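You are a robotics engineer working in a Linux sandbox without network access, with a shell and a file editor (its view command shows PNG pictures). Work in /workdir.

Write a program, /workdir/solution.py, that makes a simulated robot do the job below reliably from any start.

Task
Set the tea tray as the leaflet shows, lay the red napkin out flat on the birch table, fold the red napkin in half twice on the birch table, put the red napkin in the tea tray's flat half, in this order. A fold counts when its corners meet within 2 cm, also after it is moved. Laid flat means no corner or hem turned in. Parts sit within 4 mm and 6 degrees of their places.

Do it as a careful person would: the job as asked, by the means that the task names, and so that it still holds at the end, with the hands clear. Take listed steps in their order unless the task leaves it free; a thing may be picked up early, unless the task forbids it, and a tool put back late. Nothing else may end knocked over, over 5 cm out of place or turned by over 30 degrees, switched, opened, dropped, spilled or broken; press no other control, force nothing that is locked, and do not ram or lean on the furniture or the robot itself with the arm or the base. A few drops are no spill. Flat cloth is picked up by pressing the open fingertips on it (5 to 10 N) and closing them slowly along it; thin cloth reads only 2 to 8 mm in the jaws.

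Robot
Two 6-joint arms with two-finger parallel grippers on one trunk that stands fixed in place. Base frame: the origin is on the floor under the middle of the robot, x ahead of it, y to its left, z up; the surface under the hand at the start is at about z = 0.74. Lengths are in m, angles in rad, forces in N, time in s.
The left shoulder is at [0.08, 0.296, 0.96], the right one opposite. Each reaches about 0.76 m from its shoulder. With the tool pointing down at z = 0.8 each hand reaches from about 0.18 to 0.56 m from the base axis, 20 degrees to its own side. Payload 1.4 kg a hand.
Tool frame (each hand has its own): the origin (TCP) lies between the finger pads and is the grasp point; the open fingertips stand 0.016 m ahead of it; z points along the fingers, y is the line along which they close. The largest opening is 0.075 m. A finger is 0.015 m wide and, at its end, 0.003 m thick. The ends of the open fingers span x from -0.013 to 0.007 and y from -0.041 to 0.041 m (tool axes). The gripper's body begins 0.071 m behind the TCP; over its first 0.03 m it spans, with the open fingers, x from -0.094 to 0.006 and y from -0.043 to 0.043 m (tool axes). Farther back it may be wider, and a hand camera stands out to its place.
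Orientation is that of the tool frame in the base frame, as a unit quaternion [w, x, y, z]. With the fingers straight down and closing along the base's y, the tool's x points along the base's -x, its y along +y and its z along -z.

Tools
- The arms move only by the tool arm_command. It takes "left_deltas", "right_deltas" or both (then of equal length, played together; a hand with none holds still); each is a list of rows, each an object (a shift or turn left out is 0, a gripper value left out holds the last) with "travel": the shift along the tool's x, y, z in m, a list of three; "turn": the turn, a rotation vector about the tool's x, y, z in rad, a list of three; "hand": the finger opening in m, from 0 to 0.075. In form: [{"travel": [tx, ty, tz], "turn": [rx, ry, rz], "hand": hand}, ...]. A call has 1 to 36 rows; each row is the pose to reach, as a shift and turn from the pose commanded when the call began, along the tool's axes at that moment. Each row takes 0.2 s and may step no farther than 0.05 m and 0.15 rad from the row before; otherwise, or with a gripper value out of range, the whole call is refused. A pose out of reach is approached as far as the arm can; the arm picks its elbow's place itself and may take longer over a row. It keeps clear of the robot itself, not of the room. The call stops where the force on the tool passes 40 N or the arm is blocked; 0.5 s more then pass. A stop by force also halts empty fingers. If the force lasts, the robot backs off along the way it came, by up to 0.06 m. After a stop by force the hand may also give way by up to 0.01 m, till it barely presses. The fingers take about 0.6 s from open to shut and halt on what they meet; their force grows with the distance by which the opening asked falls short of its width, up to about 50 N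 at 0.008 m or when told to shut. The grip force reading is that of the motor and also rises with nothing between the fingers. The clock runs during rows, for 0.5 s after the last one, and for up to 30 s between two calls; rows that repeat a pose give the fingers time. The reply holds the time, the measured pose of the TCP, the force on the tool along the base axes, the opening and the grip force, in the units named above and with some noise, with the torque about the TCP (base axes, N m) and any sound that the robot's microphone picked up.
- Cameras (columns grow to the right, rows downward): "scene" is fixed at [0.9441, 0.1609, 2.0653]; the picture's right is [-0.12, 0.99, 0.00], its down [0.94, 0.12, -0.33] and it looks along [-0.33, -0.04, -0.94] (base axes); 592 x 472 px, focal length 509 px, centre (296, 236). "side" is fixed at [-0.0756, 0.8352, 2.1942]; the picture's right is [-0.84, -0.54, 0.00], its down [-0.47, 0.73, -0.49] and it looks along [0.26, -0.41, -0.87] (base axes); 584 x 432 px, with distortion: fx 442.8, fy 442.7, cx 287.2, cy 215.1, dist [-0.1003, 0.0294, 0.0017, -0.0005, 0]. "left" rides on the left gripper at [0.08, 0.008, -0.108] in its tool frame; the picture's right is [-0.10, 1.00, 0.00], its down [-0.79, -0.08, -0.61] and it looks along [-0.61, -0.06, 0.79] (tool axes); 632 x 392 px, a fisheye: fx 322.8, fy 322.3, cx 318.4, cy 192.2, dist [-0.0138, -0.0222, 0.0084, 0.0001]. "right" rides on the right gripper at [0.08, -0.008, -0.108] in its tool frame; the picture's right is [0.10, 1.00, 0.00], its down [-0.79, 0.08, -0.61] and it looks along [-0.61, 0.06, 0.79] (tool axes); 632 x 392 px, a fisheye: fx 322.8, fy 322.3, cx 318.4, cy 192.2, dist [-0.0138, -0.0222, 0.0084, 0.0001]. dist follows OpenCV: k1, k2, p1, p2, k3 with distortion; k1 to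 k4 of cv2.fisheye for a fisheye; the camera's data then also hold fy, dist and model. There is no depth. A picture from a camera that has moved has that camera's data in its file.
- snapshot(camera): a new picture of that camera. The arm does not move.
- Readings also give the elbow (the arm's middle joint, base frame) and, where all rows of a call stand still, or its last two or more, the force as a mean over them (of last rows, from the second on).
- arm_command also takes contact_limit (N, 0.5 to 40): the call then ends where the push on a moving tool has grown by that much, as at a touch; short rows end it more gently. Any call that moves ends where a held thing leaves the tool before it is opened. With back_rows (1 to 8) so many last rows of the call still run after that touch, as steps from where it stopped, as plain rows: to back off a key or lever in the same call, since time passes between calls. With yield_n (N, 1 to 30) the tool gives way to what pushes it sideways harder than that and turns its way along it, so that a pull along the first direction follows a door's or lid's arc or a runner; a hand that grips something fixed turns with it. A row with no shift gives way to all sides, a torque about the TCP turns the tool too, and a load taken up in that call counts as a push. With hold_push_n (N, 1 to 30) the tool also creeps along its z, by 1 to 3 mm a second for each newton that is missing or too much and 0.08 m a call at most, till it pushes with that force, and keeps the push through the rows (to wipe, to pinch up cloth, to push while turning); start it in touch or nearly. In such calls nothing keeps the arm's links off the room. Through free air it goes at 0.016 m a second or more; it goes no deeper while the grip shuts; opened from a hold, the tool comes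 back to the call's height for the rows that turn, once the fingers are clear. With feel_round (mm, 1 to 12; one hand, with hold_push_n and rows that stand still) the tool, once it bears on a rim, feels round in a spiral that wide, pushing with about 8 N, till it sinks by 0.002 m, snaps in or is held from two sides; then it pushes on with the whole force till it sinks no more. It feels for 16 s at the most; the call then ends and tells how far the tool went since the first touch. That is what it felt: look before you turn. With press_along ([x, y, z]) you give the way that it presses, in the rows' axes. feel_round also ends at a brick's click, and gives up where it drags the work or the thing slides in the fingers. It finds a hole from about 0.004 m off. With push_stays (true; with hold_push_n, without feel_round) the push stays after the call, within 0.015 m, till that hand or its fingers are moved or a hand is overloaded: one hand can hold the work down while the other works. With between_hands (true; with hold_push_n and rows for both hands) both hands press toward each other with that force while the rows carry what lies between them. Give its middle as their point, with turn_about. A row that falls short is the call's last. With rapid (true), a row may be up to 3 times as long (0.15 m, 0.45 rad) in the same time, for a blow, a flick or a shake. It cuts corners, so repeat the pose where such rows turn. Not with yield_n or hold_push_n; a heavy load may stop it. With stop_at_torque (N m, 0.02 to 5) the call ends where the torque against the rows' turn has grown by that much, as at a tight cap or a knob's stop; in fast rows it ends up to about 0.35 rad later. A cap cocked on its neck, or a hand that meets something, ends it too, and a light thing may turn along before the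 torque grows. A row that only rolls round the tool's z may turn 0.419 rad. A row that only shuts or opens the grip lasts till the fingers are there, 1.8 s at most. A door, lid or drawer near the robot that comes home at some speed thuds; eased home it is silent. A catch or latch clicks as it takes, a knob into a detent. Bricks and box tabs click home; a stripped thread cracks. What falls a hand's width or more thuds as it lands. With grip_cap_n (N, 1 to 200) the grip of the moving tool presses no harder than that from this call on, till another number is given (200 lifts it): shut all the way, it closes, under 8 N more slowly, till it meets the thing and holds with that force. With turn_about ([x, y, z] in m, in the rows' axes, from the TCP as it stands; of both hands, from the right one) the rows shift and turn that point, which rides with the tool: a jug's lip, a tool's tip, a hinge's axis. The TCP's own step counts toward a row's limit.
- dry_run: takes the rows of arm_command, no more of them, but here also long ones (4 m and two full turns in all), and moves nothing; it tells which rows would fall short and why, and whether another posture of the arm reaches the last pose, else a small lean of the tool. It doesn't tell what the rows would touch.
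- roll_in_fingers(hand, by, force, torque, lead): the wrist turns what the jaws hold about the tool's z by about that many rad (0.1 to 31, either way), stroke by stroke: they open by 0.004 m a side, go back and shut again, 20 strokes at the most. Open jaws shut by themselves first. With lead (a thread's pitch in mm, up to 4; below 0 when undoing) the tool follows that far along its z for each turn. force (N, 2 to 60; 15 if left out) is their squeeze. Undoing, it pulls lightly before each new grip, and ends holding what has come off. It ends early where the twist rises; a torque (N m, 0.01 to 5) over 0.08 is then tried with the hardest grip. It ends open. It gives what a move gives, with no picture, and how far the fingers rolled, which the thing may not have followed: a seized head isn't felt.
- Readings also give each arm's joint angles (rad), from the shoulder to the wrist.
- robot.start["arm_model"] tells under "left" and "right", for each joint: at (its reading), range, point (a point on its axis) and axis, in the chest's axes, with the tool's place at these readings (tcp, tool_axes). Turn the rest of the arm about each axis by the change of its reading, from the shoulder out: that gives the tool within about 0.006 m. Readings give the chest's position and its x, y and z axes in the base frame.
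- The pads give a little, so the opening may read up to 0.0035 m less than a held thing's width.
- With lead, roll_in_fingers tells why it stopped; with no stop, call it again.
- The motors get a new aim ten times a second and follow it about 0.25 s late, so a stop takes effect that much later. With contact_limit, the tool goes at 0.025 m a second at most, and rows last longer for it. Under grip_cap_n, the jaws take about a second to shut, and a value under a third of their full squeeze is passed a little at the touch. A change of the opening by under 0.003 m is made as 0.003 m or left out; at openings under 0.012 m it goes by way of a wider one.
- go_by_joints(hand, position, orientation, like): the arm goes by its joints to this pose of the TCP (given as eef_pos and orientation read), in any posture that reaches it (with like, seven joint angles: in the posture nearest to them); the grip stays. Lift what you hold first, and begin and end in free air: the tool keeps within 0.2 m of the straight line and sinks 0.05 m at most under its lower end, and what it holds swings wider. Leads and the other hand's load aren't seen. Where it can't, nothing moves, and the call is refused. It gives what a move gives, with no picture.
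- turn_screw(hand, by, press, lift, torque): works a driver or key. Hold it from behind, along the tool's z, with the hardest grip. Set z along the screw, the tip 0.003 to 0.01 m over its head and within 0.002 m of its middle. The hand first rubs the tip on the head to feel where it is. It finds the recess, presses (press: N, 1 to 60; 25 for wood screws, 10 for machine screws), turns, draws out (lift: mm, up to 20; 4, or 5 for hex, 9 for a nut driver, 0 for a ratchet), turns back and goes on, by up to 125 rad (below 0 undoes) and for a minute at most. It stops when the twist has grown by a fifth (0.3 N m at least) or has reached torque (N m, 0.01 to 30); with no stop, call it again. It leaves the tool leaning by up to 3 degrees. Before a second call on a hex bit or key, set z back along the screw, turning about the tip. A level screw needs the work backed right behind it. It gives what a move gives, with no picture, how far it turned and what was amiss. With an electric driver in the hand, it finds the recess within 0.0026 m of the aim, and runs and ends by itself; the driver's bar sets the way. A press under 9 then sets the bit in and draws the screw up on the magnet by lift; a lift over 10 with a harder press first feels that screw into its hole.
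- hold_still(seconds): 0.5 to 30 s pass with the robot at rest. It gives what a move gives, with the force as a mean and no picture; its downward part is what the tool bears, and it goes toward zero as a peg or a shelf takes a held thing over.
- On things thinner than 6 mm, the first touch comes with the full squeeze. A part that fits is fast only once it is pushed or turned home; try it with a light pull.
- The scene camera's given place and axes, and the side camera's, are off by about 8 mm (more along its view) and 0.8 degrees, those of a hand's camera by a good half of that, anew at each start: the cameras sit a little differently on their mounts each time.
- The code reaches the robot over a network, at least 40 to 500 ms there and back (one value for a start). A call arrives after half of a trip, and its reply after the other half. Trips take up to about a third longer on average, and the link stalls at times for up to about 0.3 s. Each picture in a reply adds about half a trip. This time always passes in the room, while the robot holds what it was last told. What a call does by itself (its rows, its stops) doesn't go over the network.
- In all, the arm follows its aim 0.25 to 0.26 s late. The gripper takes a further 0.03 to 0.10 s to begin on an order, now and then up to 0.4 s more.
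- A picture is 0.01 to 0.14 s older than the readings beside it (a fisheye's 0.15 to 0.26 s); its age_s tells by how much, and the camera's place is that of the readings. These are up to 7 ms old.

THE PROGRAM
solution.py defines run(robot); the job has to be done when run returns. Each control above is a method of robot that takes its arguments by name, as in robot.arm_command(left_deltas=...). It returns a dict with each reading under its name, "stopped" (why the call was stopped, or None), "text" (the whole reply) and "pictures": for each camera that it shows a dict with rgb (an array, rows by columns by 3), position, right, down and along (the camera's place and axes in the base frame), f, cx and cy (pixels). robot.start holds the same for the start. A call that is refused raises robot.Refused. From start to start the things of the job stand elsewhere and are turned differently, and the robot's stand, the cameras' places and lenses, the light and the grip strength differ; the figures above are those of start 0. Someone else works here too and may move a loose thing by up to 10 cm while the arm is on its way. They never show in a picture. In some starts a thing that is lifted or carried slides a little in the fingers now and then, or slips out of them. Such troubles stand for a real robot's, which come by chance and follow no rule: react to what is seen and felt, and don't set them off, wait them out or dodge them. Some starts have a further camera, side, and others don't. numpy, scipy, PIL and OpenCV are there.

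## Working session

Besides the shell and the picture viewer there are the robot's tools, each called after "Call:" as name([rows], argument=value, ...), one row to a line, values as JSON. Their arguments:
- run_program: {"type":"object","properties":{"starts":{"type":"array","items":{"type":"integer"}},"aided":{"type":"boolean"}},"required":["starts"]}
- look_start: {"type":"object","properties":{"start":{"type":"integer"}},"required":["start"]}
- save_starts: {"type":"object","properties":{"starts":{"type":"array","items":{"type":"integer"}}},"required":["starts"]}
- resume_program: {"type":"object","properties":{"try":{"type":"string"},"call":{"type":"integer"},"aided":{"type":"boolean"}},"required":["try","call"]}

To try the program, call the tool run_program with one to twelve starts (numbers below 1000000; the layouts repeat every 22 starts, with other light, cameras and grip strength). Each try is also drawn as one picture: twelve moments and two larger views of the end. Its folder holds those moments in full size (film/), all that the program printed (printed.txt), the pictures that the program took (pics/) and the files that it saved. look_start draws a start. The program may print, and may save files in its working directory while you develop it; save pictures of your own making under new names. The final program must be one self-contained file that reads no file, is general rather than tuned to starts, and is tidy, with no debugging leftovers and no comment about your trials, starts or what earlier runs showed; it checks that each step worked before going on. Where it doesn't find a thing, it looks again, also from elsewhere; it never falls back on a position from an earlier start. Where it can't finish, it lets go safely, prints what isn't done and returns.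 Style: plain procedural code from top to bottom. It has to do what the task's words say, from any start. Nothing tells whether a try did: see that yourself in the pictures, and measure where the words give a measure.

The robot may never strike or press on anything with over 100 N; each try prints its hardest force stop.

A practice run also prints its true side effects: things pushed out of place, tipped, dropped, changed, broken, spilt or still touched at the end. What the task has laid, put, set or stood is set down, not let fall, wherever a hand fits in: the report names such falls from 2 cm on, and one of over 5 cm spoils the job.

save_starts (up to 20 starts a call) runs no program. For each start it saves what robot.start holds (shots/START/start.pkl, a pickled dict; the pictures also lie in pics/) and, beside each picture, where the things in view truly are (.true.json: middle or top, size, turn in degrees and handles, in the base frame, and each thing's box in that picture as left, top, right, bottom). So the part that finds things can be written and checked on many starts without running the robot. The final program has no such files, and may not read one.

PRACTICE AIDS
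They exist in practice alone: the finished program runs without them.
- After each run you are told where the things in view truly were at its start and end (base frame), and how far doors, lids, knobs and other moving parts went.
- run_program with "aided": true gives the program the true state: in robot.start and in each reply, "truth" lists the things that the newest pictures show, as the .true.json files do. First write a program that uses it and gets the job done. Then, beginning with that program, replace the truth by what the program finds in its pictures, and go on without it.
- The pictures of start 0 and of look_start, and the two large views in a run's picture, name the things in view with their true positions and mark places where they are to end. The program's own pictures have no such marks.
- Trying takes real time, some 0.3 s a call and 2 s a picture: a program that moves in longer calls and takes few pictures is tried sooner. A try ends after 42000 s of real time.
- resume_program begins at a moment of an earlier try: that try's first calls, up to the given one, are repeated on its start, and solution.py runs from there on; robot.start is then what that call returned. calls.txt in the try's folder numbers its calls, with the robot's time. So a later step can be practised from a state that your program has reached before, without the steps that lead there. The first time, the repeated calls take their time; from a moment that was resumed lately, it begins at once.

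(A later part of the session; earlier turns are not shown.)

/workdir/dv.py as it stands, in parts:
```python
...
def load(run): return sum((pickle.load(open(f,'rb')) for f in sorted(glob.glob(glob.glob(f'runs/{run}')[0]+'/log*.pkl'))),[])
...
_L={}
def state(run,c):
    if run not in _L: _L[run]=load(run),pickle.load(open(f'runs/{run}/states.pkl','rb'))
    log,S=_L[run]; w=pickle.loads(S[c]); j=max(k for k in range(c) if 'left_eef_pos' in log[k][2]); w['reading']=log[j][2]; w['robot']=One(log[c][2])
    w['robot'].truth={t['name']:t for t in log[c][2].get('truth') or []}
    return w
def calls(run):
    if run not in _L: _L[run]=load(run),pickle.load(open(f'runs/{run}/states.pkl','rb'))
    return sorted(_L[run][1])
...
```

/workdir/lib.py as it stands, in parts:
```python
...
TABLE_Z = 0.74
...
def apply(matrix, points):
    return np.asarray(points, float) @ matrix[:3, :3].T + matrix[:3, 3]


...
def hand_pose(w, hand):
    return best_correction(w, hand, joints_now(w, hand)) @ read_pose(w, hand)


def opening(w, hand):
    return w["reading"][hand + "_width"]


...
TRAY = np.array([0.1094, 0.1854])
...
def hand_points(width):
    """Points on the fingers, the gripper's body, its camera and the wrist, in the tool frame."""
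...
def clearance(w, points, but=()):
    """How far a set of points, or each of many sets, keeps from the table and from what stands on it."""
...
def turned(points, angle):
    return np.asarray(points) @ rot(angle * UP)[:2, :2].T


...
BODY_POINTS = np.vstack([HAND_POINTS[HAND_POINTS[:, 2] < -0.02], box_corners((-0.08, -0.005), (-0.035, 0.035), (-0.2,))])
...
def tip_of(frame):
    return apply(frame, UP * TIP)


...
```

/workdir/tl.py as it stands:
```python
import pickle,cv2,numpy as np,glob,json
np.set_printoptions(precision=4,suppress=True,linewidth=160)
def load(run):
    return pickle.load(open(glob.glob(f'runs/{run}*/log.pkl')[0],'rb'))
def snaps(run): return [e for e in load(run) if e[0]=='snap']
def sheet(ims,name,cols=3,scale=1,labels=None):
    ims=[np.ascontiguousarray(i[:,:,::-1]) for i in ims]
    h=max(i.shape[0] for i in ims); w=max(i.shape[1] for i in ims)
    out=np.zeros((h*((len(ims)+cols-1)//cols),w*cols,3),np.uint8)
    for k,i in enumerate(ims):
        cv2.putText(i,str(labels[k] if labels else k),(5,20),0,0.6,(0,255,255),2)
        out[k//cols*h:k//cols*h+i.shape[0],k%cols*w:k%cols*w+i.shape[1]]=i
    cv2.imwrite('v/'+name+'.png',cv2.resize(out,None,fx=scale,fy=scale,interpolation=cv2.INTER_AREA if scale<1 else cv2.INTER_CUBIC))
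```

View /workdir/v/a.png

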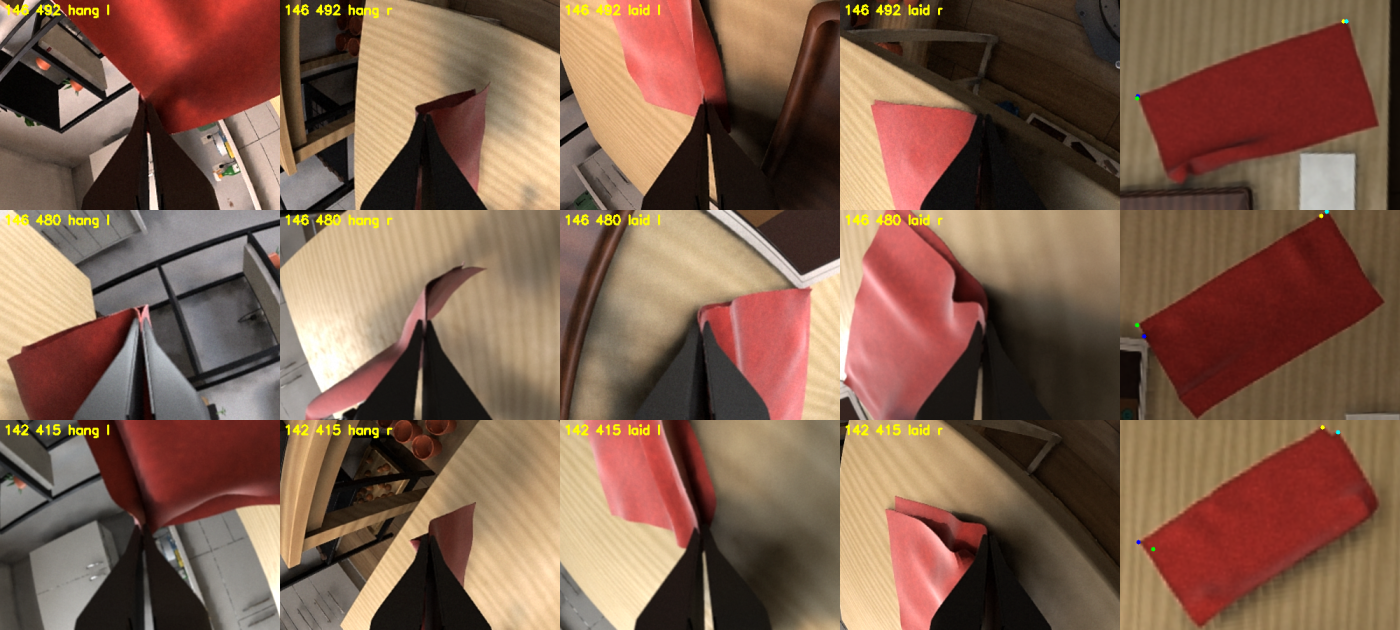

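```bash
cd /workdir && cat t130.py | head -5; python3 t130.py 146_start492 2>&1 | head; awk '/FLAT \[.dip/{c++} c==1' runs/146_start492/dbg.txt | grep -v "look\|CHECK" | head -18 | cut -c1-200; cat > t180.py <<'E'
from dv import *
import sys,dv
run=sys.argv[1]
for c in range(int(sys.argv[2]),int(sys.argv[3])):
    cs=calls(run); w=state(run,max(k for k in cs if k<=c)); n,k,r=dv._L[run][0][c]
    if 'left_eef_pos' not in r: continue
    w['reading']=r; p=hand_pose(w,'left'); pts=apply(p,hand_points(opening(w,'left')))
    t=w['places']['tray']
    print(c,np.round(turned(tip_of(p)[:2]-t[:2],-t[2]),3),round(tip_of(p)[2]-TABLE_Z,3),np.round(p[:3,2],2),r['left_ft_force'],r['left_width'],round(float(clearance(w,pts[pts[:,2]>TABLE_Z])),3),round(float(clearance(w,apply(p,BODY_POINTS))),3))
print(TRAY)
E
python3 t180.py 146_start492 538 556; grep -n "def clearance" -A22 src/*.py | cut -d- -f3- ; grep -n "def hand_points" -A14 src/*.py | cut -d- -f3-
```

```text
# t130.py RUNS thr: calls in which the tray or the board moved by over thr mm
from dv import *
import sys,dv
for d in sum([sorted(glob.glob(f'runs/{r}*')) for r in sys.argv[1].split(',')],[]):
    run=d[5:]; log=load(run); last={}; s=''
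Traceback (most recent call last):
  File "/workdir/t130.py", line 11, in <module>
    if k in last and np.linalg.norm(p-last[k])>float(sys.argv[2])/1000: s+=f" {i}{k[0]}:{np.linalg.norm(p-last[k])*1000:.0f}({([g+'+'+str(i-c) for c,g in S if c<=i] or ['parts'])[-1]})"
                                                     ~~~~~~~~^^^
IndexError: list index out of range
FLAT ['dip'] 0.99 [309. 307. 316. 305.] [2. 4. 8. 2.] 7 far flat True
  fold 1.84 {'l': [(84, 30), (9, 43)], 'r': [(84, 20), (12, 35)]}
  fresh red 0.0
  cloth shift left [-0. -0.] 0.99
  cloth shift right [-2.  2.] 0.99
  above {'l': array([-0.6,  0.6,  9.4]), 'r': array([ 0.1, -0.6, 10.5])}
  press {'l': (array([-1.4,  1.7,  1.4]), 16.7, 0.7), 'r': (array([-0.8, -0.1, -0.3]), 5.6, -0.1)}
  press {'l': (array([-0.3,  2.4, -0.4]), 15.9, -0.4), 'r': (array([-0.4, -0.9, -0.8]), 9.2, 0.4)}
  press {'l': (array([-0.6,  2.2, -1.6]), 21.6, 0.1), 'r': (array([-0.4, -1. , -1.2]), 8.1, 0.1)}
  !! 528 941.1 ['stopped in row 1 (left hand): the held thing left the tool; the commanded pose is now the measured one']
  !! 529 942.6 ['stopped in row 1 (left hand): the held thing left the tool; the commanded pose is now the measured one']
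  pinch {'l': (0.0019, array([1.2, 0.3, 3.5])), 'r': (0.0015, array([ 0.8, -0.6,  1.8]))}
  taut 1 [313. 290. 291.]
SHOT 539 hang t 963 open 0.12 top 191 sides [305, 20, 317, 12] diag [314, 308] z [56, 44, 36, 53] w [19, 15]
SHOT 542 laid t 970 open 0.44 top 25 sides [312, 6, 318, 1] diag [316, 313] z [1, 5, 1, 1] w [19, 15]
  let down [np.float64(0.015), np.float64(0.04)]
SHOT 556 fold1 t 996 open 0.49 top 28 sides [312, 6, 318, 3] diag [316, 314] z [1, 5, 1, 1] w [749, 749]
FOLD1 10:312 20:315 21:5 30:3 31:314 32:317 [158. 314. 132. 308.] 6 0.469
538 [ 0.054 -0.422] 0.18 [ 0.45 -0.9   0.  ] [-16.4, 5.2, 2.0] 0.0019 0.104 0.104
541 [ 0.003 -0.229] 0.011 [ 0.23 -0.66 -0.72] [9.3, -5.1, -0.5] 0.0019 0.007 0.005
544 [ 0.013 -0.223] 0.01 [ 0.27 -0.64 -0.72] [-3.1, -0.4, 0.8] 0.0034 0.006 0.011
545 [ 0.015 -0.222] 0.011 [ 0.28 -0.64 -0.72] [2.8, -2.1, -2.4] 0.0057 0.005 0.012
546 [ 0.013 -0.219] 0.01 [ 0.28 -0.63 -0.72] [-1.9, -0.3, 0.8] 0.0091 0.003 0.014
547 [ 0.014 -0.218] 0.011 [ 0.28 -0.63 -0.72] [9.8, -2.8, 0.3] 0.0122 0.003 0.015
548 [ 0.013 -0.217] 0.011 [ 0.28 -0.63 -0.72] [11.7, -4.7, -0.9] 0.0152 0.002 0.015
549 [ 0.013 -0.217] 0.011 [ 0.28 -0.63 -0.72] [10.8, -3.1, -0.5] 0.0152 0.002 0.016
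550 [ 0.003 -0.183] 0.046 [ 0.29 -0.62 -0.73] [9.0, -1.9, -3.4] 0.0152 0.017 0.05
551 [ 0.003 -0.183] 0.046 [ 0.29 -0.62 -0.73] [8.5, -2.2, -4.1] 0.0152 0.017 0.05
552 [ 0.003 -0.183] 0.046 [ 0.29 -0.62 -0.73] [6.8, -2.5, -3.7] 0.0152 0.017 0.05
553 [ 0.002 -0.183] 0.046 [ 0.29 -0.62 -0.73] [7.3, -3.2, -2.5] 0.0152 0.017 0.05
554 [-0.346  0.234] 0.246 [ 0.   -0.01 -1.  ] [3.1, 3.6, 2.0] 0.0749 0.214 0.223
[0.1094 0.1854]
src/d_parts.py:428:def clearance(w, points, but=()):
    """How far a set of points, or each of many sets, keeps from the table and from what stands on it."""
    tray, board = (apply(inverse(on_table(w["places"][name])), points) for name in ("tray", "board"))
    outside = np.max(np.abs(tray[..., :2]) - TRAY, -1)
    gaps = [tray[..., 2] - TRAY_FLOOR * (outside < 0),
            np.maximum(np.max(np.abs(board[..., :2]) - BOARD, -1), board[..., 2] - BOARD_TOP),
            np.maximum(np.abs(outside + 0.003) - 0.003, tray[..., 2] - TRAY_RIM),
            np.maximum(np.maximum(outside, INSERT_EDGE - tray[..., 1]), tray[..., 2] - TRAY_INSERT)]
    for name, frame in w["parts"].items():
        if name not in but:
            x, y, z = np.moveaxis(apply(inverse(frame), points), -1, 0)
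            gaps.append(np.maximum(np.hypot(x, y) - widest(name)[0], np.maximum(z - height(name), -z)))
    return np.min(gaps, (0, -1))


def plate_clearance(points):
    x, _, z = np.moveaxis(points, -1, 0)
    return np.max([x - PLATE[0], PLATE[1] - z, z - PLATE[2]], 0).min(-1) - 0.005


def facing(frame, azimuth):
    """A round part's pose, turned about its own axis so that, stood up, its x axis would point toward `azimuth`."""
    tilt = np.arccos(np.clip(frame[2, 2], -1, 1)) * unit(np.cross(UP, frame[:3, 2]))
src/d_parts.py:412:def hand_points(width):
    """Points on the fingers, the gripper's body, its camera and the wrist, in the tool frame."""
    camera = box_corners((0.074, 0.102), (-0.023, 0.023), (-0.104, -0.132))
    stalk = box_corners((0.0, 0.08), (-0.012, 0.012), (-0.11, -0.13))
    wrist = box_corners((-0.08, -0.005), (-0.035, 0.035), (-0.1, -0.2))
    shares = np.linspace(0, 0.5, 3)[:, None, None, None]
    points = np.vstack([(solid[:, None] * shares + solid[None] * (1 - shares)).reshape(-1, 3)
                        for solid in hand_solids(width) + [camera, stalk, wrist]])
    return np.unique(points.round(4), axis=0)


HAND_POINTS = np.vstack([box_corners((0.102,), (-0.023, 0.023), (-0.104, -0.132)), (0.05, 0, -0.12),
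                         box_corners((-0.094, 0.008), (-0.05, 0.05), (-0.062, -0.1)),
                         box_corners((0,), (-0.035, 0.035), (0, -0.03))])
```

```bash
cd /workdir && python3 t130.py 146 3; cat > t181.py <<'E'
import glob,re,sys
for d in sorted(glob.glob('runs/14[1256]*')+glob.glob('runs/14[89]*')+glob.glob('runs/1[5-9]*')):
    for l in open(d+'/dbg.txt'):
        if l.startswith('  let down'): ld=re.findall(r'0\.\d+',l)
        if l.startswith('  fold'): p=l[7:].strip().replace("'",'').replace(', ',',')
        if l.startswith('FOLD1') and ld!=['0.04','0.04']: print(d[5:8],d[14:],int(d[14:])%22,p,ld,l[l.find('['):].strip(),sorted(map(int,re.findall(r':(\d+)',l)))[:2])
E
python3 t181.py
```

```text
146_start474 
146_start475 
146_start476 
146_start477 
146_start478 
146_start479 
146_start480 
146_start481 
146_start482 
146_start483 
146_start490 
146_start492  528t:3(flat+18) 529t:3(flat+19) 628o:4(took+9)
141 400 4 2.97 {l: [(85,20),(28,39)],r: [(85,10),(30,36)]} ['0.015', '0.04'] [154. 316. 155. 314.] 4 0.506 [2, 10]
141 401 5 2.75 {l: [(89,10),(30,35)],r: [(89,20),(30,40)]} ['0.015', '0.04'] [153. 313. 153. 309.] 4 0.494 [4, 5]
141 402 6 3.33 {l: [(87,10),(30,35)],r: [(87,10),(30,36)]} ['0.03', '0.04'] [154. 310. 151. 316.] 4 0.497 [4, 8]
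141 404 8 2.28 {l: [(79,10),(9,43)],r: [(87,20),(12,35)]} ['0.015', '0.04'] [155. 313. 153. 317.] 3 0.506 [7, 7]
141 407 11 2.78 {l: [(82,20),(30,36)],r: [(90,10),(30,36)]} ['0.022', '0.04'] [155. 341. 103. 345.] 33 0.425 [36, 55]
142 429 11 2.7 {l: [(87,20),(28,39)],r: [(87,10),(30,36)]} ['0.015', '0.04'] [152. 313. 152. 312.] 4 0.493 [4, 10]
145 462 0 1.92 {l: [(-90,10),(-150,40)],r: [(-270,20),(65,30)]} ['0.04'] [154. 312. 153. 313.] 4 0.499 [1, 13]
145 463 1 2.91 {l: [(-88,20),(-132,44)],r: [(-268,20),(30,40)]} ['0.04'] [154. 309. 153. 310.] 4 0.494 [3, 6]
145 464 2 2.15 {l: [(-84,10),(-150,36)],r: [(-264,20),(30,40)]} ['0.04'] [150. 329. 156. 311.] 11 0.504 [16, 24]
145 464 2 2.26 {l: [(-80,10),(-150,36)],r: [(-260,20),(30,40)]} ['0.04'] [152. 317. 153. 316.] 3 0.503 [5, 6]
145 465 3 1.41 {l: [(-89,0),(-150,36)],r: [(-269,0),(65,35)]} ['0.015'] [154. 312. 153. 309.] 4 0.496 [3, 13]
145 466 4 2.01 {l: [(-86,30),(-132,39)],r: [(-266,10),(30,36)]} ['0.04'] [155. 313. 151. 312.] 8 0.495 [6, 15]
145 467 5 2.69 {l: [(-90,20),(-132,39)],r: [(-270,10),(30,36)]} ['0.04'] [153. 312. 150. 313.] 6 0.491 [4, 8]
145 468 6 3.12 {l: [(84,20),(30,36)],r: [(84,10),(30,36)]} ['0.04'] [155. 310. 151. 305.] 4 0.49 [3, 18]
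145 468 6 3.04 {l: [(-269,10),(15,40)],r: [(-269,20),(12,40)]} ['0.015'] [150. 311. 153. 306.] 12 0.483 [5, 21]
145 468 6 3.37 {l: [(86,0),(15,40)],r: [(86,20),(15,40)]} ['0.03'] [155. 309. 152. 312.] 7 0.495 [2, 8]
145 469 7 0.37 {l: [(-81,30),(-147,35)],r: [(-261,10),(15,36)]} ['0.04'] [149. 310. 149. 310.] 8 0.479 [5, 20]
145 470 8 1.62 {l: [(-94,30),(-135,40)],r: [(86,20),(27,38)]} ['0.04'] [152. 315. 154. 313.] 5 0.5 [3, 7]
145 471 9 2.18 {l: [(-93,10),(-152,40)],r: [(87,20),(30,40)]} ['0.04'] [155. 314. 155. 314.] 2 0.506 [4, 12]
145 472 10 2.29 {l: [(-262,20),(30,40)],r: [(-262,10),(30,36)]} ['0.04'] [153. 316. 150. 305.] 8 0.485 [5, 6]
145 473 11 2.01 {l: [(89,30),(30,36)],r: [(89,10),(30,36)]} ['0.015'] [151. 312. 154. 312.] 7 0.493 [4, 12]
146 492 8 1.84 {l: [(84,30),(9,43)],r: [(84,20),(12,35)]} ['0.015', '0.04'] [158. 314. 132. 308.] 6 0.469 [3, 5]
```

```bash
cd /workdir && python3 t180.py 146_start492 519 534; python3 - <<'E'
from dv import *
import dv
run='146_start492'; log=load(run)
for c in (420,494,510,520,526,527,528,529,530,531,532,540,556):
    T={t['name']:t for t in log[c][2].get('truth') or []}
    if 'wooden tea tray' in T: print(c,T['wooden tea tray']['middle'],T['wooden tea tray'].get('turn'))
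w=state(run,510); print(w['places'])
E
```

```text
519 [-0.092 -0.286] 0.035 [-0.04 -0.49 -0.87] [-0.1, 1.7, 3.2] 0.0547 0.031 0.035
520 [-0.094 -0.286] 0.013 [-0.05 -0.5  -0.87] [-7.9, 2.8, 3.7] 0.0547 0.01 0.013
521 [-0.094 -0.286] 0.012 [-0.05 -0.5  -0.87] [-6.4, 3.5, 2.7] 0.0547 0.009 0.012
522 [-0.094 -0.286] 0.012 [-0.05 -0.5  -0.87] [-5.6, 3.0, 2.9] 0.0547 0.009 0.012
523 [-0.095 -0.285] 0.004 [-0.06 -0.49 -0.87] [-10.7, 4.1, 16.7] 0.054 0.001 0.01
524 [-0.093 -0.285] 0.003 [-0.04 -0.48 -0.88] [-0.9, 0.7, 15.9] 0.054 0.001 0.011
525 [-0.094 -0.285] 0.001 [-0.04 -0.47 -0.88] [-3.7, 2.6, 21.6] 0.0543 0.0 0.01
526 [-0.091 -0.287] 0.001 [-0.03 -0.48 -0.88] [-6.4, 3.8, 18.7] 0.0475 0.0 0.009
527 [-0.09  -0.287] 0.001 [-0.03 -0.48 -0.88] [-9.5, 4.4, 18.8] 0.0391 0.0 0.008
528 [-0.089 -0.288] 0.004 [-0.03 -0.48 -0.88] [-2.1, 1.3, 4.3] 0.0304 0.001 0.008
529 [-0.089 -0.288] 0.004 [-0.03 -0.48 -0.88] [-0.4, 0.6, 0.6] 0.0217 0.001 0.008
530 [-0.09  -0.287] 0.001 [-0.04 -0.47 -0.88] [-0.3, 1.1, 16.7] 0.0148 0.001 0.008
531 [-0.091 -0.286] 0.006 [-0.04 -0.49 -0.87] [-8.6, 2.9, 1.9] 0.0148 0.003 0.009
532 [-0.092 -0.287] 0.006 [-0.04 -0.49 -0.87] [-2.0, 0.9, 2.8] 0.0072 0.003 0.008
533 [-0.092 -0.287] 0.006 [-0.04 -0.49 -0.87] [-2.4, 0.8, 1.9] 0.0019 0.003 0.009
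[0.1094 0.1854]Traceback (most recent call last):
  File "<stdin>", line 6, in <module>
KeyError: 'middle'
```

```bash
cd /workdir && grep -n "def hand_solids" -A10 src/*.py | cut -d- -f3-; python3 - <<'E'
from dv import *
import dv
run='146_start492'; w=state(run,510); log=dv._L[run][0]
print(w['places'], [ (t.keys()) for t in log[510][2]['truth'] if 'tray' in t['name']][:1])
for c in (494,510,526,527,528,529,530,531,556):
    T={t['name']:t for t in log[c][2].get('truth') or []}
    if 'wooden tea tray' in T: print(c,[v for k,v in T['wooden tea tray'].items() if k not in('name','box','size')])
w['reading']=log[527][2]; p=hand_pose(w,'left'); P=hand_points(.04); pts=apply(p,P); g=clearance(w,pts[:,None]); k=np.argsort(g+9*(P[:,2]>-.005))[:6]
print(p.round(2)); print(np.c_[P[k],g[k],pts[k,2]-TABLE_Z])
E
```

```text
src/b_vision.py:67:def hand_solids(width):
    """Convex pieces of the gripper in the tool frame: two fingers, the body, the camera on its stalk."""
    fingers = [np.vstack([box_corners((-0.006, 0.007), (inner, inner + side * 0.003), (TIP,)),
                          box_corners((-0.032, 0.007), (inner, inner + side * 0.009), (-0.02,)),
                          box_corners((-0.088, 0.007), (inner, inner + side * 0.027), (-0.062,))])
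               for side, inner in ((-1, -width / 2), (1, width / 2))]
    pieces = [finger[part] for finger in fingers for part in (slice(0, 8), slice(4, 12))]
    return pieces + [box_corners((-0.094, 0.008), (-0.05, 0.05), (-0.062, -0.1))]


def paint_out(mask, view, camera, points):
{'table': array([ 0.6825,  0.0611, -0.013 ]), 'board': array([ 0.3699,  0.2362, -0.0146]), 'tray': array([ 0.5657,  0.2228, -0.0132])} [dict_keys(['name', 'centre', 'size', 'yaw', 'tilt', 'foot_top_z'])]
494 [[0.56, 0.23, 0.751], -90.0, 0, [0.74, 0.762]]
510 [[0.56, 0.23, 0.751], -90.0, 0, [0.74, 0.762]]
526 [[0.561, 0.229, 0.751], -90.0, 0, [0.74, 0.762]]
527 [[0.564, 0.229, 0.751], -90.0, 0, [0.74, 0.762]]
528 [[0.567, 0.229, 0.751], -89.0, 0, [0.74, 0.762]]
529 [[0.57, 0.229, 0.751], -88.0, 0, [0.74, 0.762]]
530 [[0.571, 0.229, 0.751], -88.0, 0, [0.74, 0.762]]
531 [[0.571, 0.229, 0.751], -88.0, 0, [0.74, 0.762]]
556 [[0.573, 0.23, 0.751], -87.0, 0, [0.74, 0.762]]
[[-0.08 -1.   -0.03  0.47]
 [-0.87  0.08 -0.48 -0.06]
 [ 0.48 -0.01 -0.88  0.76]
 [ 0.    0.    0.    1.  ]]
[[-0.094   0.025  -0.062   0.0048  0.0258]
 [-0.074   0.0222 -0.0515  0.0055  0.0262]
 [-0.074   0.02   -0.0515  0.0057  0.0263]
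 [-0.094  -0.05   -0.062   0.0061  0.0266]
 [-0.088   0.0335 -0.062   0.0076  0.0286]
 [-0.088   0.0268 -0.062   0.0077  0.0287]]
```

```bash
cd /workdir && cat t95.py; cat t166.py; cat t134.py | head -20; ls -la *.pkl
```

```text
# t95.py RUNS : replan fold 1 on logged flat states, then fold 2 on the predicted crease
from dv import *
import sys,dv,lib,os,time
from multiprocessing import Pool
FL=pickle.load(open('flats2.pkl','rb'))
def flat_state(run): return FL.get(run,(None,None))
def chain2(w,m,R):
    if not R: return 'none'
    l,r=(tip_of(R[h][-1])[:2] for h in HANDS); across=bearing(l-r)-np.pi/2; middle=(l+r)/2+(SIDE/4-BITE)*toward(across)
    line={"left": middle-(SIDE/4-.011)*toward(across),"right": middle+(SIDE/4-RIDGE_INSET)*toward(across)}
    m2,R2=plan_second_fold(w,line); D=describe(R); first=bearing(np.subtract(*(tip_of(R[h][0])[:2] for h in HANDS)))-np.pi/2
    tw=[int(wrapped((D[h][1][0]-D[h][0][0])*DEG-(across-first))/DEG) for h in 'lr']
    S=lambda x:str(x).replace(' ','').replace("'",'')
    return f"{m:.2f} {S(D)} tw{S(tw)} ac{across/DEG:.0f} M{S(np.round(table_coords(w,middle),2).tolist())} | {m2:.2f} "+(S(describe(R2)) if R2 else '')
def f(run):
    w,o=flat_state(run)
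    if w is None: return
    c=four_corners(o); t=time.time(); m,R=plan_first_fold(w,side_middles(o)); t=time.time()-t
    return f"{run[9:]} {np.round(w['places']['table'][:2],2)} {np.round(table_coords(w,c.mean(0)),2)} {wrapped(bearing(sides_of(c)[0]),np.pi/2)/DEG:.0f} {t:.0f}s "+chain2(w,m,R)
if __name__=='__main__':
    runs=[os.path.basename(r) for a in sys.argv[1].split(',') for r in sorted(glob.glob(f'runs/{a}*'))]
    with Pool(2) as p:
        for o in p.imap(f,runs):
            if o: print(o,flush=True)
from dv import *
import time
from multiprocessing import Pool
C=pickle.load(open('halves.pkl','rb'))
def f(k):
    w,o=C[k]; line=middle_line(side_middles(o),creased_side(w,o),(HEM_INSET,RIDGE_INSET)); t=time.time(); m,R=plan_second_fold(w,line)
    return f"{k[0][9:]} L{int(k[0][9:])%22} {time.time()-t:.1f}s {m:.2f} "+(str(describe(R)).replace(' ','').replace("'",'')+f" {route_mark(w,R):.1f} {np.round(table_coords(w,tip_of(R['left'][-1])[:2]),3)}" if R else '')
with Pool(2) as p: print(*p.map(f,[k for k in C if k[0][:3] in('145','143') or k[0][9:] in('402','405','406','411','413','396')]),sep='\n')
# cache of flat states (the last one before the first successful fold-1 plan)
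from dv import *
import sys,dv,os
C=pickle.load(open('flats2.pkl','rb')) if os.path.exists('flats2.pkl') else {}
for d in sum([sorted(glob.glob(f'runs/{r}*')) for r in sys.argv[1].split(',')],[]):
    run=d[5:]
    if run in C: continue
    lines=list(open(d+'/dbg.txt')); k=[i for i,l in enumerate(lines) if l.startswith('  fold ')]
    if not k: continue
    c=[int(l.split()[1]) for l in lines[:k[0]] if l.startswith('SHOT') and ' flat ' in l][-1]
    w=state(run,c); v=view_at(w,dv._L[run][0],c); o=napkin_outline(w,red_map(w,v)); dv._L.clear()
    w['reading']={k:x for k,x in w['reading'].items() if k!='pictures'}; w['robot']=None; C[run]=(w,o)
pickle.dump(C,open('flats2.pkl','wb'))
-rw-r--r-- 1 agent agent  7794799 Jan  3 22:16 armposes.pkl
-rw-r--r-- 1 agent agent    57420 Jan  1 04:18 cams.pkl
-rw-r--r-- 1 agent agent  1695655 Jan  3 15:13 close.pkl
-rw-r--r-- 1 agent agent  1034627 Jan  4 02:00 corn.pkl
-rw-r--r-- 1 agent agent  2339460 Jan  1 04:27 corr.pkl
-rw-r--r-- 1 agent agent  2401704 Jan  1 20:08 flats.pkl
-rw-r--r-- 1 agent agent   704333 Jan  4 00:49 flats2.pkl
-rw-r--r-- 1 agent agent  9772677 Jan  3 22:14 flats3.pkl
-rw-r--r-- 1 agent agent   705620 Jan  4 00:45 halves.pkl
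-rw-r--r-- 1 agent agent 28352251 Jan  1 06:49 ims.pkl
-rw-r--r-- 1 agent agent 10900517 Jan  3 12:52 outl_fold1.pkl
-rw-r--r-- 1 agent agent  7612941 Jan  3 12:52 outl_fold2.pkl
-rw-r--r-- 1 agent agent 70156048 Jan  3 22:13 ridges.pkl
```

```bash
cd /workdir && ls src && wc -l src/* && grep -n "TRAY_RIM\|BODY_POINTS\|def clearance" -r src
```

```text
a_base.py
b_vision.py
c_room.py
d_parts.py
e_cloth.py
f_hands.py
g_lay.py
h_fold.py
z_run.py
   289 src/a_base.py
   272 src/b_vision.py
   250 src/c_room.py
   755 src/d_parts.py
   155 src/e_cloth.py
   421 src/f_hands.py
   296 src/g_lay.py
   337 src/h_fold.py
   128 src/z_run.py
  2903 total
src/d_parts.py:195:                     [np.where(insert, TRAY_INSERT, TRAY_FLOOR), TRAY_RIM, BOARD_TOP])
src/d_parts.py:209:        under = under[under[:, 2] < under[:, 2].min() + TRAY_RIM]
src/d_parts.py:428:def clearance(w, points, but=()):
src/d_parts.py:434:            np.maximum(np.abs(outside + 0.003) - 0.003, tray[..., 2] - TRAY_RIM),
src/c_room.py:8:TRAY_FLOOR, TRAY_INSERT, TRAY_RIM = 0.005, 0.0143, 0.021
src/c_room.py:36:        x, z = side * TRAY_INSIDE[0], TRAY_RIM if side * eye[0] > TRAY_INSIDE[0] else TRAY_INSERT
src/c_room.py:38:    y, z = TRAY_INSIDE[1], TRAY_RIM if eye[1] > TRAY_INSIDE[1] else TRAY_INSERT
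src/c_room.py:40:    return np.vstack(edges + [box_outline(TRAY, TRAY_RIM, eye, BRIGHTER, (24, 14), 0.015)])
src/f_hands.py:19:BODY_POINTS = np.vstack([HAND_POINTS[HAND_POINTS[:, 2] < -0.02], box_corners((-0.08, -0.005), (-0.035, 0.035), (-0.2,))])
src/f_hands.py:51:    points = at_each(frames, BODY_POINTS)
```

```bash
cd /workdir && sed -n 1,110p src/f_hands.py && sed -n 420,450p src/d_parts.py && grep -n "HAND_POINTS" src/*.py
```

```text
# ---------------------------------------------------------------- planning moves with cloth

PINCH = 0.055                              # the opening from which a pleat is taken up
STROKE = 0.004                             # the opening with which cloth is stroked
STIFFNESS = np.array([340, 350, 350, 35, 18, 12])       # of the joints, in N m per rad
GIVE = 0.00015                             # of the links, in m per N


def fingertips(spot, azimuth, lean, level=0.0):
    """The tool's pose when its fingertips are `level` over a spot of the table."""
    axes = tool(azimuth, lean)
    return pose((spot[0], spot[1], TABLE_Z + level) - axes @ (np.clip(0.04 * lean, -0.006, 0.007), 0, TIP), axes)


TURNS, LEANS = (values.ravel() * DEG for values in np.meshgrid(np.arange(0, 360, 15), np.r_[-40:41:10, 48]))
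SLIDING = 2 * np.maximum(np.abs(LEANS) - 12 * DEG, 0) ** 2       # the fault of fingers that slide as they press
BODY_POINTS = np.vstack([HAND_POINTS[HAND_POINTS[:, 2] < -0.02], box_corners((-0.08, -0.005), (-0.035, 0.035), (-0.2,))])
# Balls (x, y, z, radius) that hold a hand and its camera.
HAND_BALLS = np.vstack([(-0.003, 0, 0.002, 0.016), (-0.012, 0, -0.025, 0.025), (-0.028, 0, -0.052, 0.033),
                        np.c_[box_corners((-0.022, -0.066), (-0.018, 0.018), (-0.095,)), [0.032] * 4],
                        (-0.044, 0, -0.13, 0.045), (0.025, 0, -0.12, 0.015), (0.05, 0, -0.12, 0.015), (0.088, 0, -0.118, 0.025)])


def arm_balls(w, hand, frames):
    """Balls that hold an arm from its elbow on, its wrist's motor last, for many tool poses: their middles and radii."""
    arm = w["arms"][hand]
    swing, lift, elbow, bend = solve_joints(arm, frames).T[:4, :, None]
    out, pitch = np.c_[toward(arm["signs"][0] * swing[:, 0]), 0 * swing], bend + lift + elbow - np.pi / 2
    wrist = at_each(frames, arm["wrist"][None])[:, 0]
    knuckle = wrist - arm["link"] * (np.cos(pitch) * out - np.sin(pitch) * UP)
    motor = knuckle + (wrist - knuckle) / 3 + 0.06 * (np.sin(pitch) * out + np.cos(pitch) * UP)
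    elbow = (arm["base"] + arm["shoulder"][0] * out + arm["shoulder"][2] * UP
             + arm["upper"] * (np.sin(lift) * out + np.cos(lift) * UP))
    links = np.concatenate([np.linspace(elbow, knuckle, 6, axis=1), np.linspace(wrist, knuckle, 2, False, axis=1)], 1)
    return (np.concatenate([links, at_each(frames, HAND_BALLS[:, :3]), motor[:, None]], 1),
            np.r_[[0.048] * 8, HAND_BALLS[:, 3], 0.032])


def apart_marks(w, frames):
    """Marks for how far the arms keep apart, with each of the left one's tool poses and each of the right one's."""
    (left, radii), (right, _) = (arm_balls(w, hand, np.array(frames[hand])) for hand in HANDS)
    gaps = cdist(left.reshape(-1, 3), right.reshape(-1, 3)).reshape(len(left), len(radii), len(right), len(radii))
    gaps -= radii + radii[:, None, None]
    return np.minimum(gaps[:, :-1, :, :-1].min((1, 3)) / 0.025 - 0.7, gaps.min((1, 3)) / 0.004)


def pose_marks(w, hand, frames):
    """Marks for tool poses: 1 where the arm is well within its range and clear of things, below 0 where it isn't."""
    points = at_each(frames, BODY_POINTS)
    x, y, z = np.moveaxis(apply(inverse(on_table(w["places"]["table"])), points), -1, 0)
    leaflet, bench = np.max([-x, -0.18 - y, z - 0.28], 0).min(-1), np.maximum(y + TABLE[1] + 0.08, z - 0.2).min(-1)
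    gaps = np.min([clearance(w, points), plate_clearance(points), leaflet, bench], 0)
    return np.minimum(np.minimum(joint_room(w, hand, frames) / 0.12, gaps / 0.012), 1)


TIP_POSES = np.array([fingertips((0, 0), turn + np.pi / 2, lean, -TABLE_Z) for turn, lean in zip(TURNS, LEANS)])


def tool_choices(w, hand, spot, closing=0.0, level=0.0, roll=(0, 0, 0), which=slice(None)):
    """Poses with the fingertips on a spot, for each lean and each turn from a closing direction; and their marks."""
    frames = pose(np.r_[spot, TABLE_Z + level], rot(roll) @ rot(closing * UP)) @ TIP_POSES[which]
    return frames, pose_marks(w, hand, frames) - 0.3 * LEANS[which] ** 2


def stances(w, spots, closings, faults, level=0.0, roll=(0, 0, 0)):
    """The likeliest of each hand's tool choices, given their faults: indices, poses, and a mark for each pair.

    A hand with no spot stays where it is.
    """
    indices, frames, marks = {}, {}, {}
    for hand in HANDS:
        indices[hand], frames[hand], marks[hand] = np.zeros(1, int), aim(w, hand)[None], np.ones(1)
        if hand in spots:
            which = np.flatnonzero(faults[hand] < 1)
            poses, worth = tool_choices(w, hand, spots[hand], closings[hand], level, roll, which)
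            best = np.argsort(faults[hand][which] - worth)[:max(1, min(40, np.sum(worth > 0)))]
            indices[hand], frames[hand], marks[hand] = which[best], poses[best], worth[best]
    return indices, frames, np.minimum(np.minimum.outer(marks["left"], marks["right"]), apart_marks(w, frames))


def reaching(w, hand, targets, enough=1):
    """Poses in the air, with the fingers pointed farther outward where the arm needs that; and their marks."""
    tips, pitches = at_each(targets, TIP * UP[None]), np.arange(0, 80, 5) * DEG
    turns = pitches[:, None] * unit(np.cross(tips - w["arms"][hand]["base"], UP))
    poses = np.repeat(targets[:, None], len(pitches), 1)
    poses[..., :3, 3] -= tips
    poses[..., :3, :] = Rotation.from_rotvec(turns.reshape(-1, 3)).as_matrix().reshape(turns.shape + (3,)) @ poses[..., :3, :]
    poses[..., :3, 3] += tips
    marks = pose_marks(w, hand, poses.reshape(-1, 4, 4)).reshape(poses.shape[:2])
    best = np.arange(len(targets)), (np.minimum(marks, enough) - 0.5 * pitches).argmax(1)
    return poses[best], marks[best]


def routes_of(w, starts, ends, turn, trail, steps):
    """Poses that take the hands from `starts` to `ends`, turning round each other by `turn`.

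    A step is the share of the way, a shift along `trail` and a rise.
    """
    first, last = (np.mean([frame[:3, 3] for frame in frames.values()], 0) for frames in (starts, ends))
    return {hand: [starts[hand], *reaching(w, hand, np.array([
        pose(first + share * (last - first) + np.r_[ahead * trail, up], rot(share * turn * UP))
        @ between(pose(-first) @ starts[hand], inverse(pose(last, rot(turn * UP))) @ ends[hand], share)
        for share, ahead, up in steps]))[0]] for hand in starts}


def route_mark(w, routes):
    """A mark for moving one or both hands through their lists of poses."""
    count = max(map(len, routes.values()))
    return np.unique(points.round(4), axis=0)


HAND_POINTS = np.vstack([box_corners((0.102,), (-0.023, 0.023), (-0.104, -0.132)), (0.05, 0, -0.12),
                         box_corners((-0.094, 0.008), (-0.05, 0.05), (-0.062, -0.1)),
                         box_corners((0,), (-0.035, 0.035), (0, -0.03))])


def clearance(w, points, but=()):
    """How far a set of points, or each of many sets, keeps from the table and from what stands on it."""
    tray, board = (apply(inverse(on_table(w["places"][name])), points) for name in ("tray", "board"))
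    outside = np.max(np.abs(tray[..., :2]) - TRAY, -1)
    gaps = [tray[..., 2] - TRAY_FLOOR * (outside < 0),
            np.maximum(np.max(np.abs(board[..., :2]) - BOARD, -1), board[..., 2] - BOARD_TOP),
            np.maximum(np.abs(outside + 0.003) - 0.003, tray[..., 2] - TRAY_RIM),
            np.maximum(np.maximum(outside, INSERT_EDGE - tray[..., 1]), tray[..., 2] - TRAY_INSERT)]
    for name, frame in w["parts"].items():
        if name not in but:
            x, y, z = np.moveaxis(apply(inverse(frame), points), -1, 0)
            gaps.append(np.maximum(np.hypot(x, y) - widest(name)[0], np.maximum(z - height(name), -z)))
    return np.min(gaps, (0, -1))


def plate_clearance(points):
    x, _, z = np.moveaxis(points, -1, 0)
    return np.max([x - PLATE[0], PLATE[1] - z, z - PLATE[2]], 0).min(-1) - 0.005


def facing(frame, azimuth):
    """A round part's pose, turned about its own axis so that, stood up, its x axis would point toward `azimuth`."""
    tilt = np.arccos(np.clip(frame[2, 2], -1, 1)) * unit(np.cross(UP, frame[:3, 2]))
src/d_parts.py:423:HAND_POINTS = np.vstack([box_corners((0.102,), (-0.023, 0.023), (-0.104, -0.132)), (0.05, 0, -0.12),
src/f_hands.py:19:BODY_POINTS = np.vstack([HAND_POINTS[HAND_POINTS[:, 2] < -0.02], box_corners((-0.08, -0.005), (-0.035, 0.035), (-0.2,))])
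```

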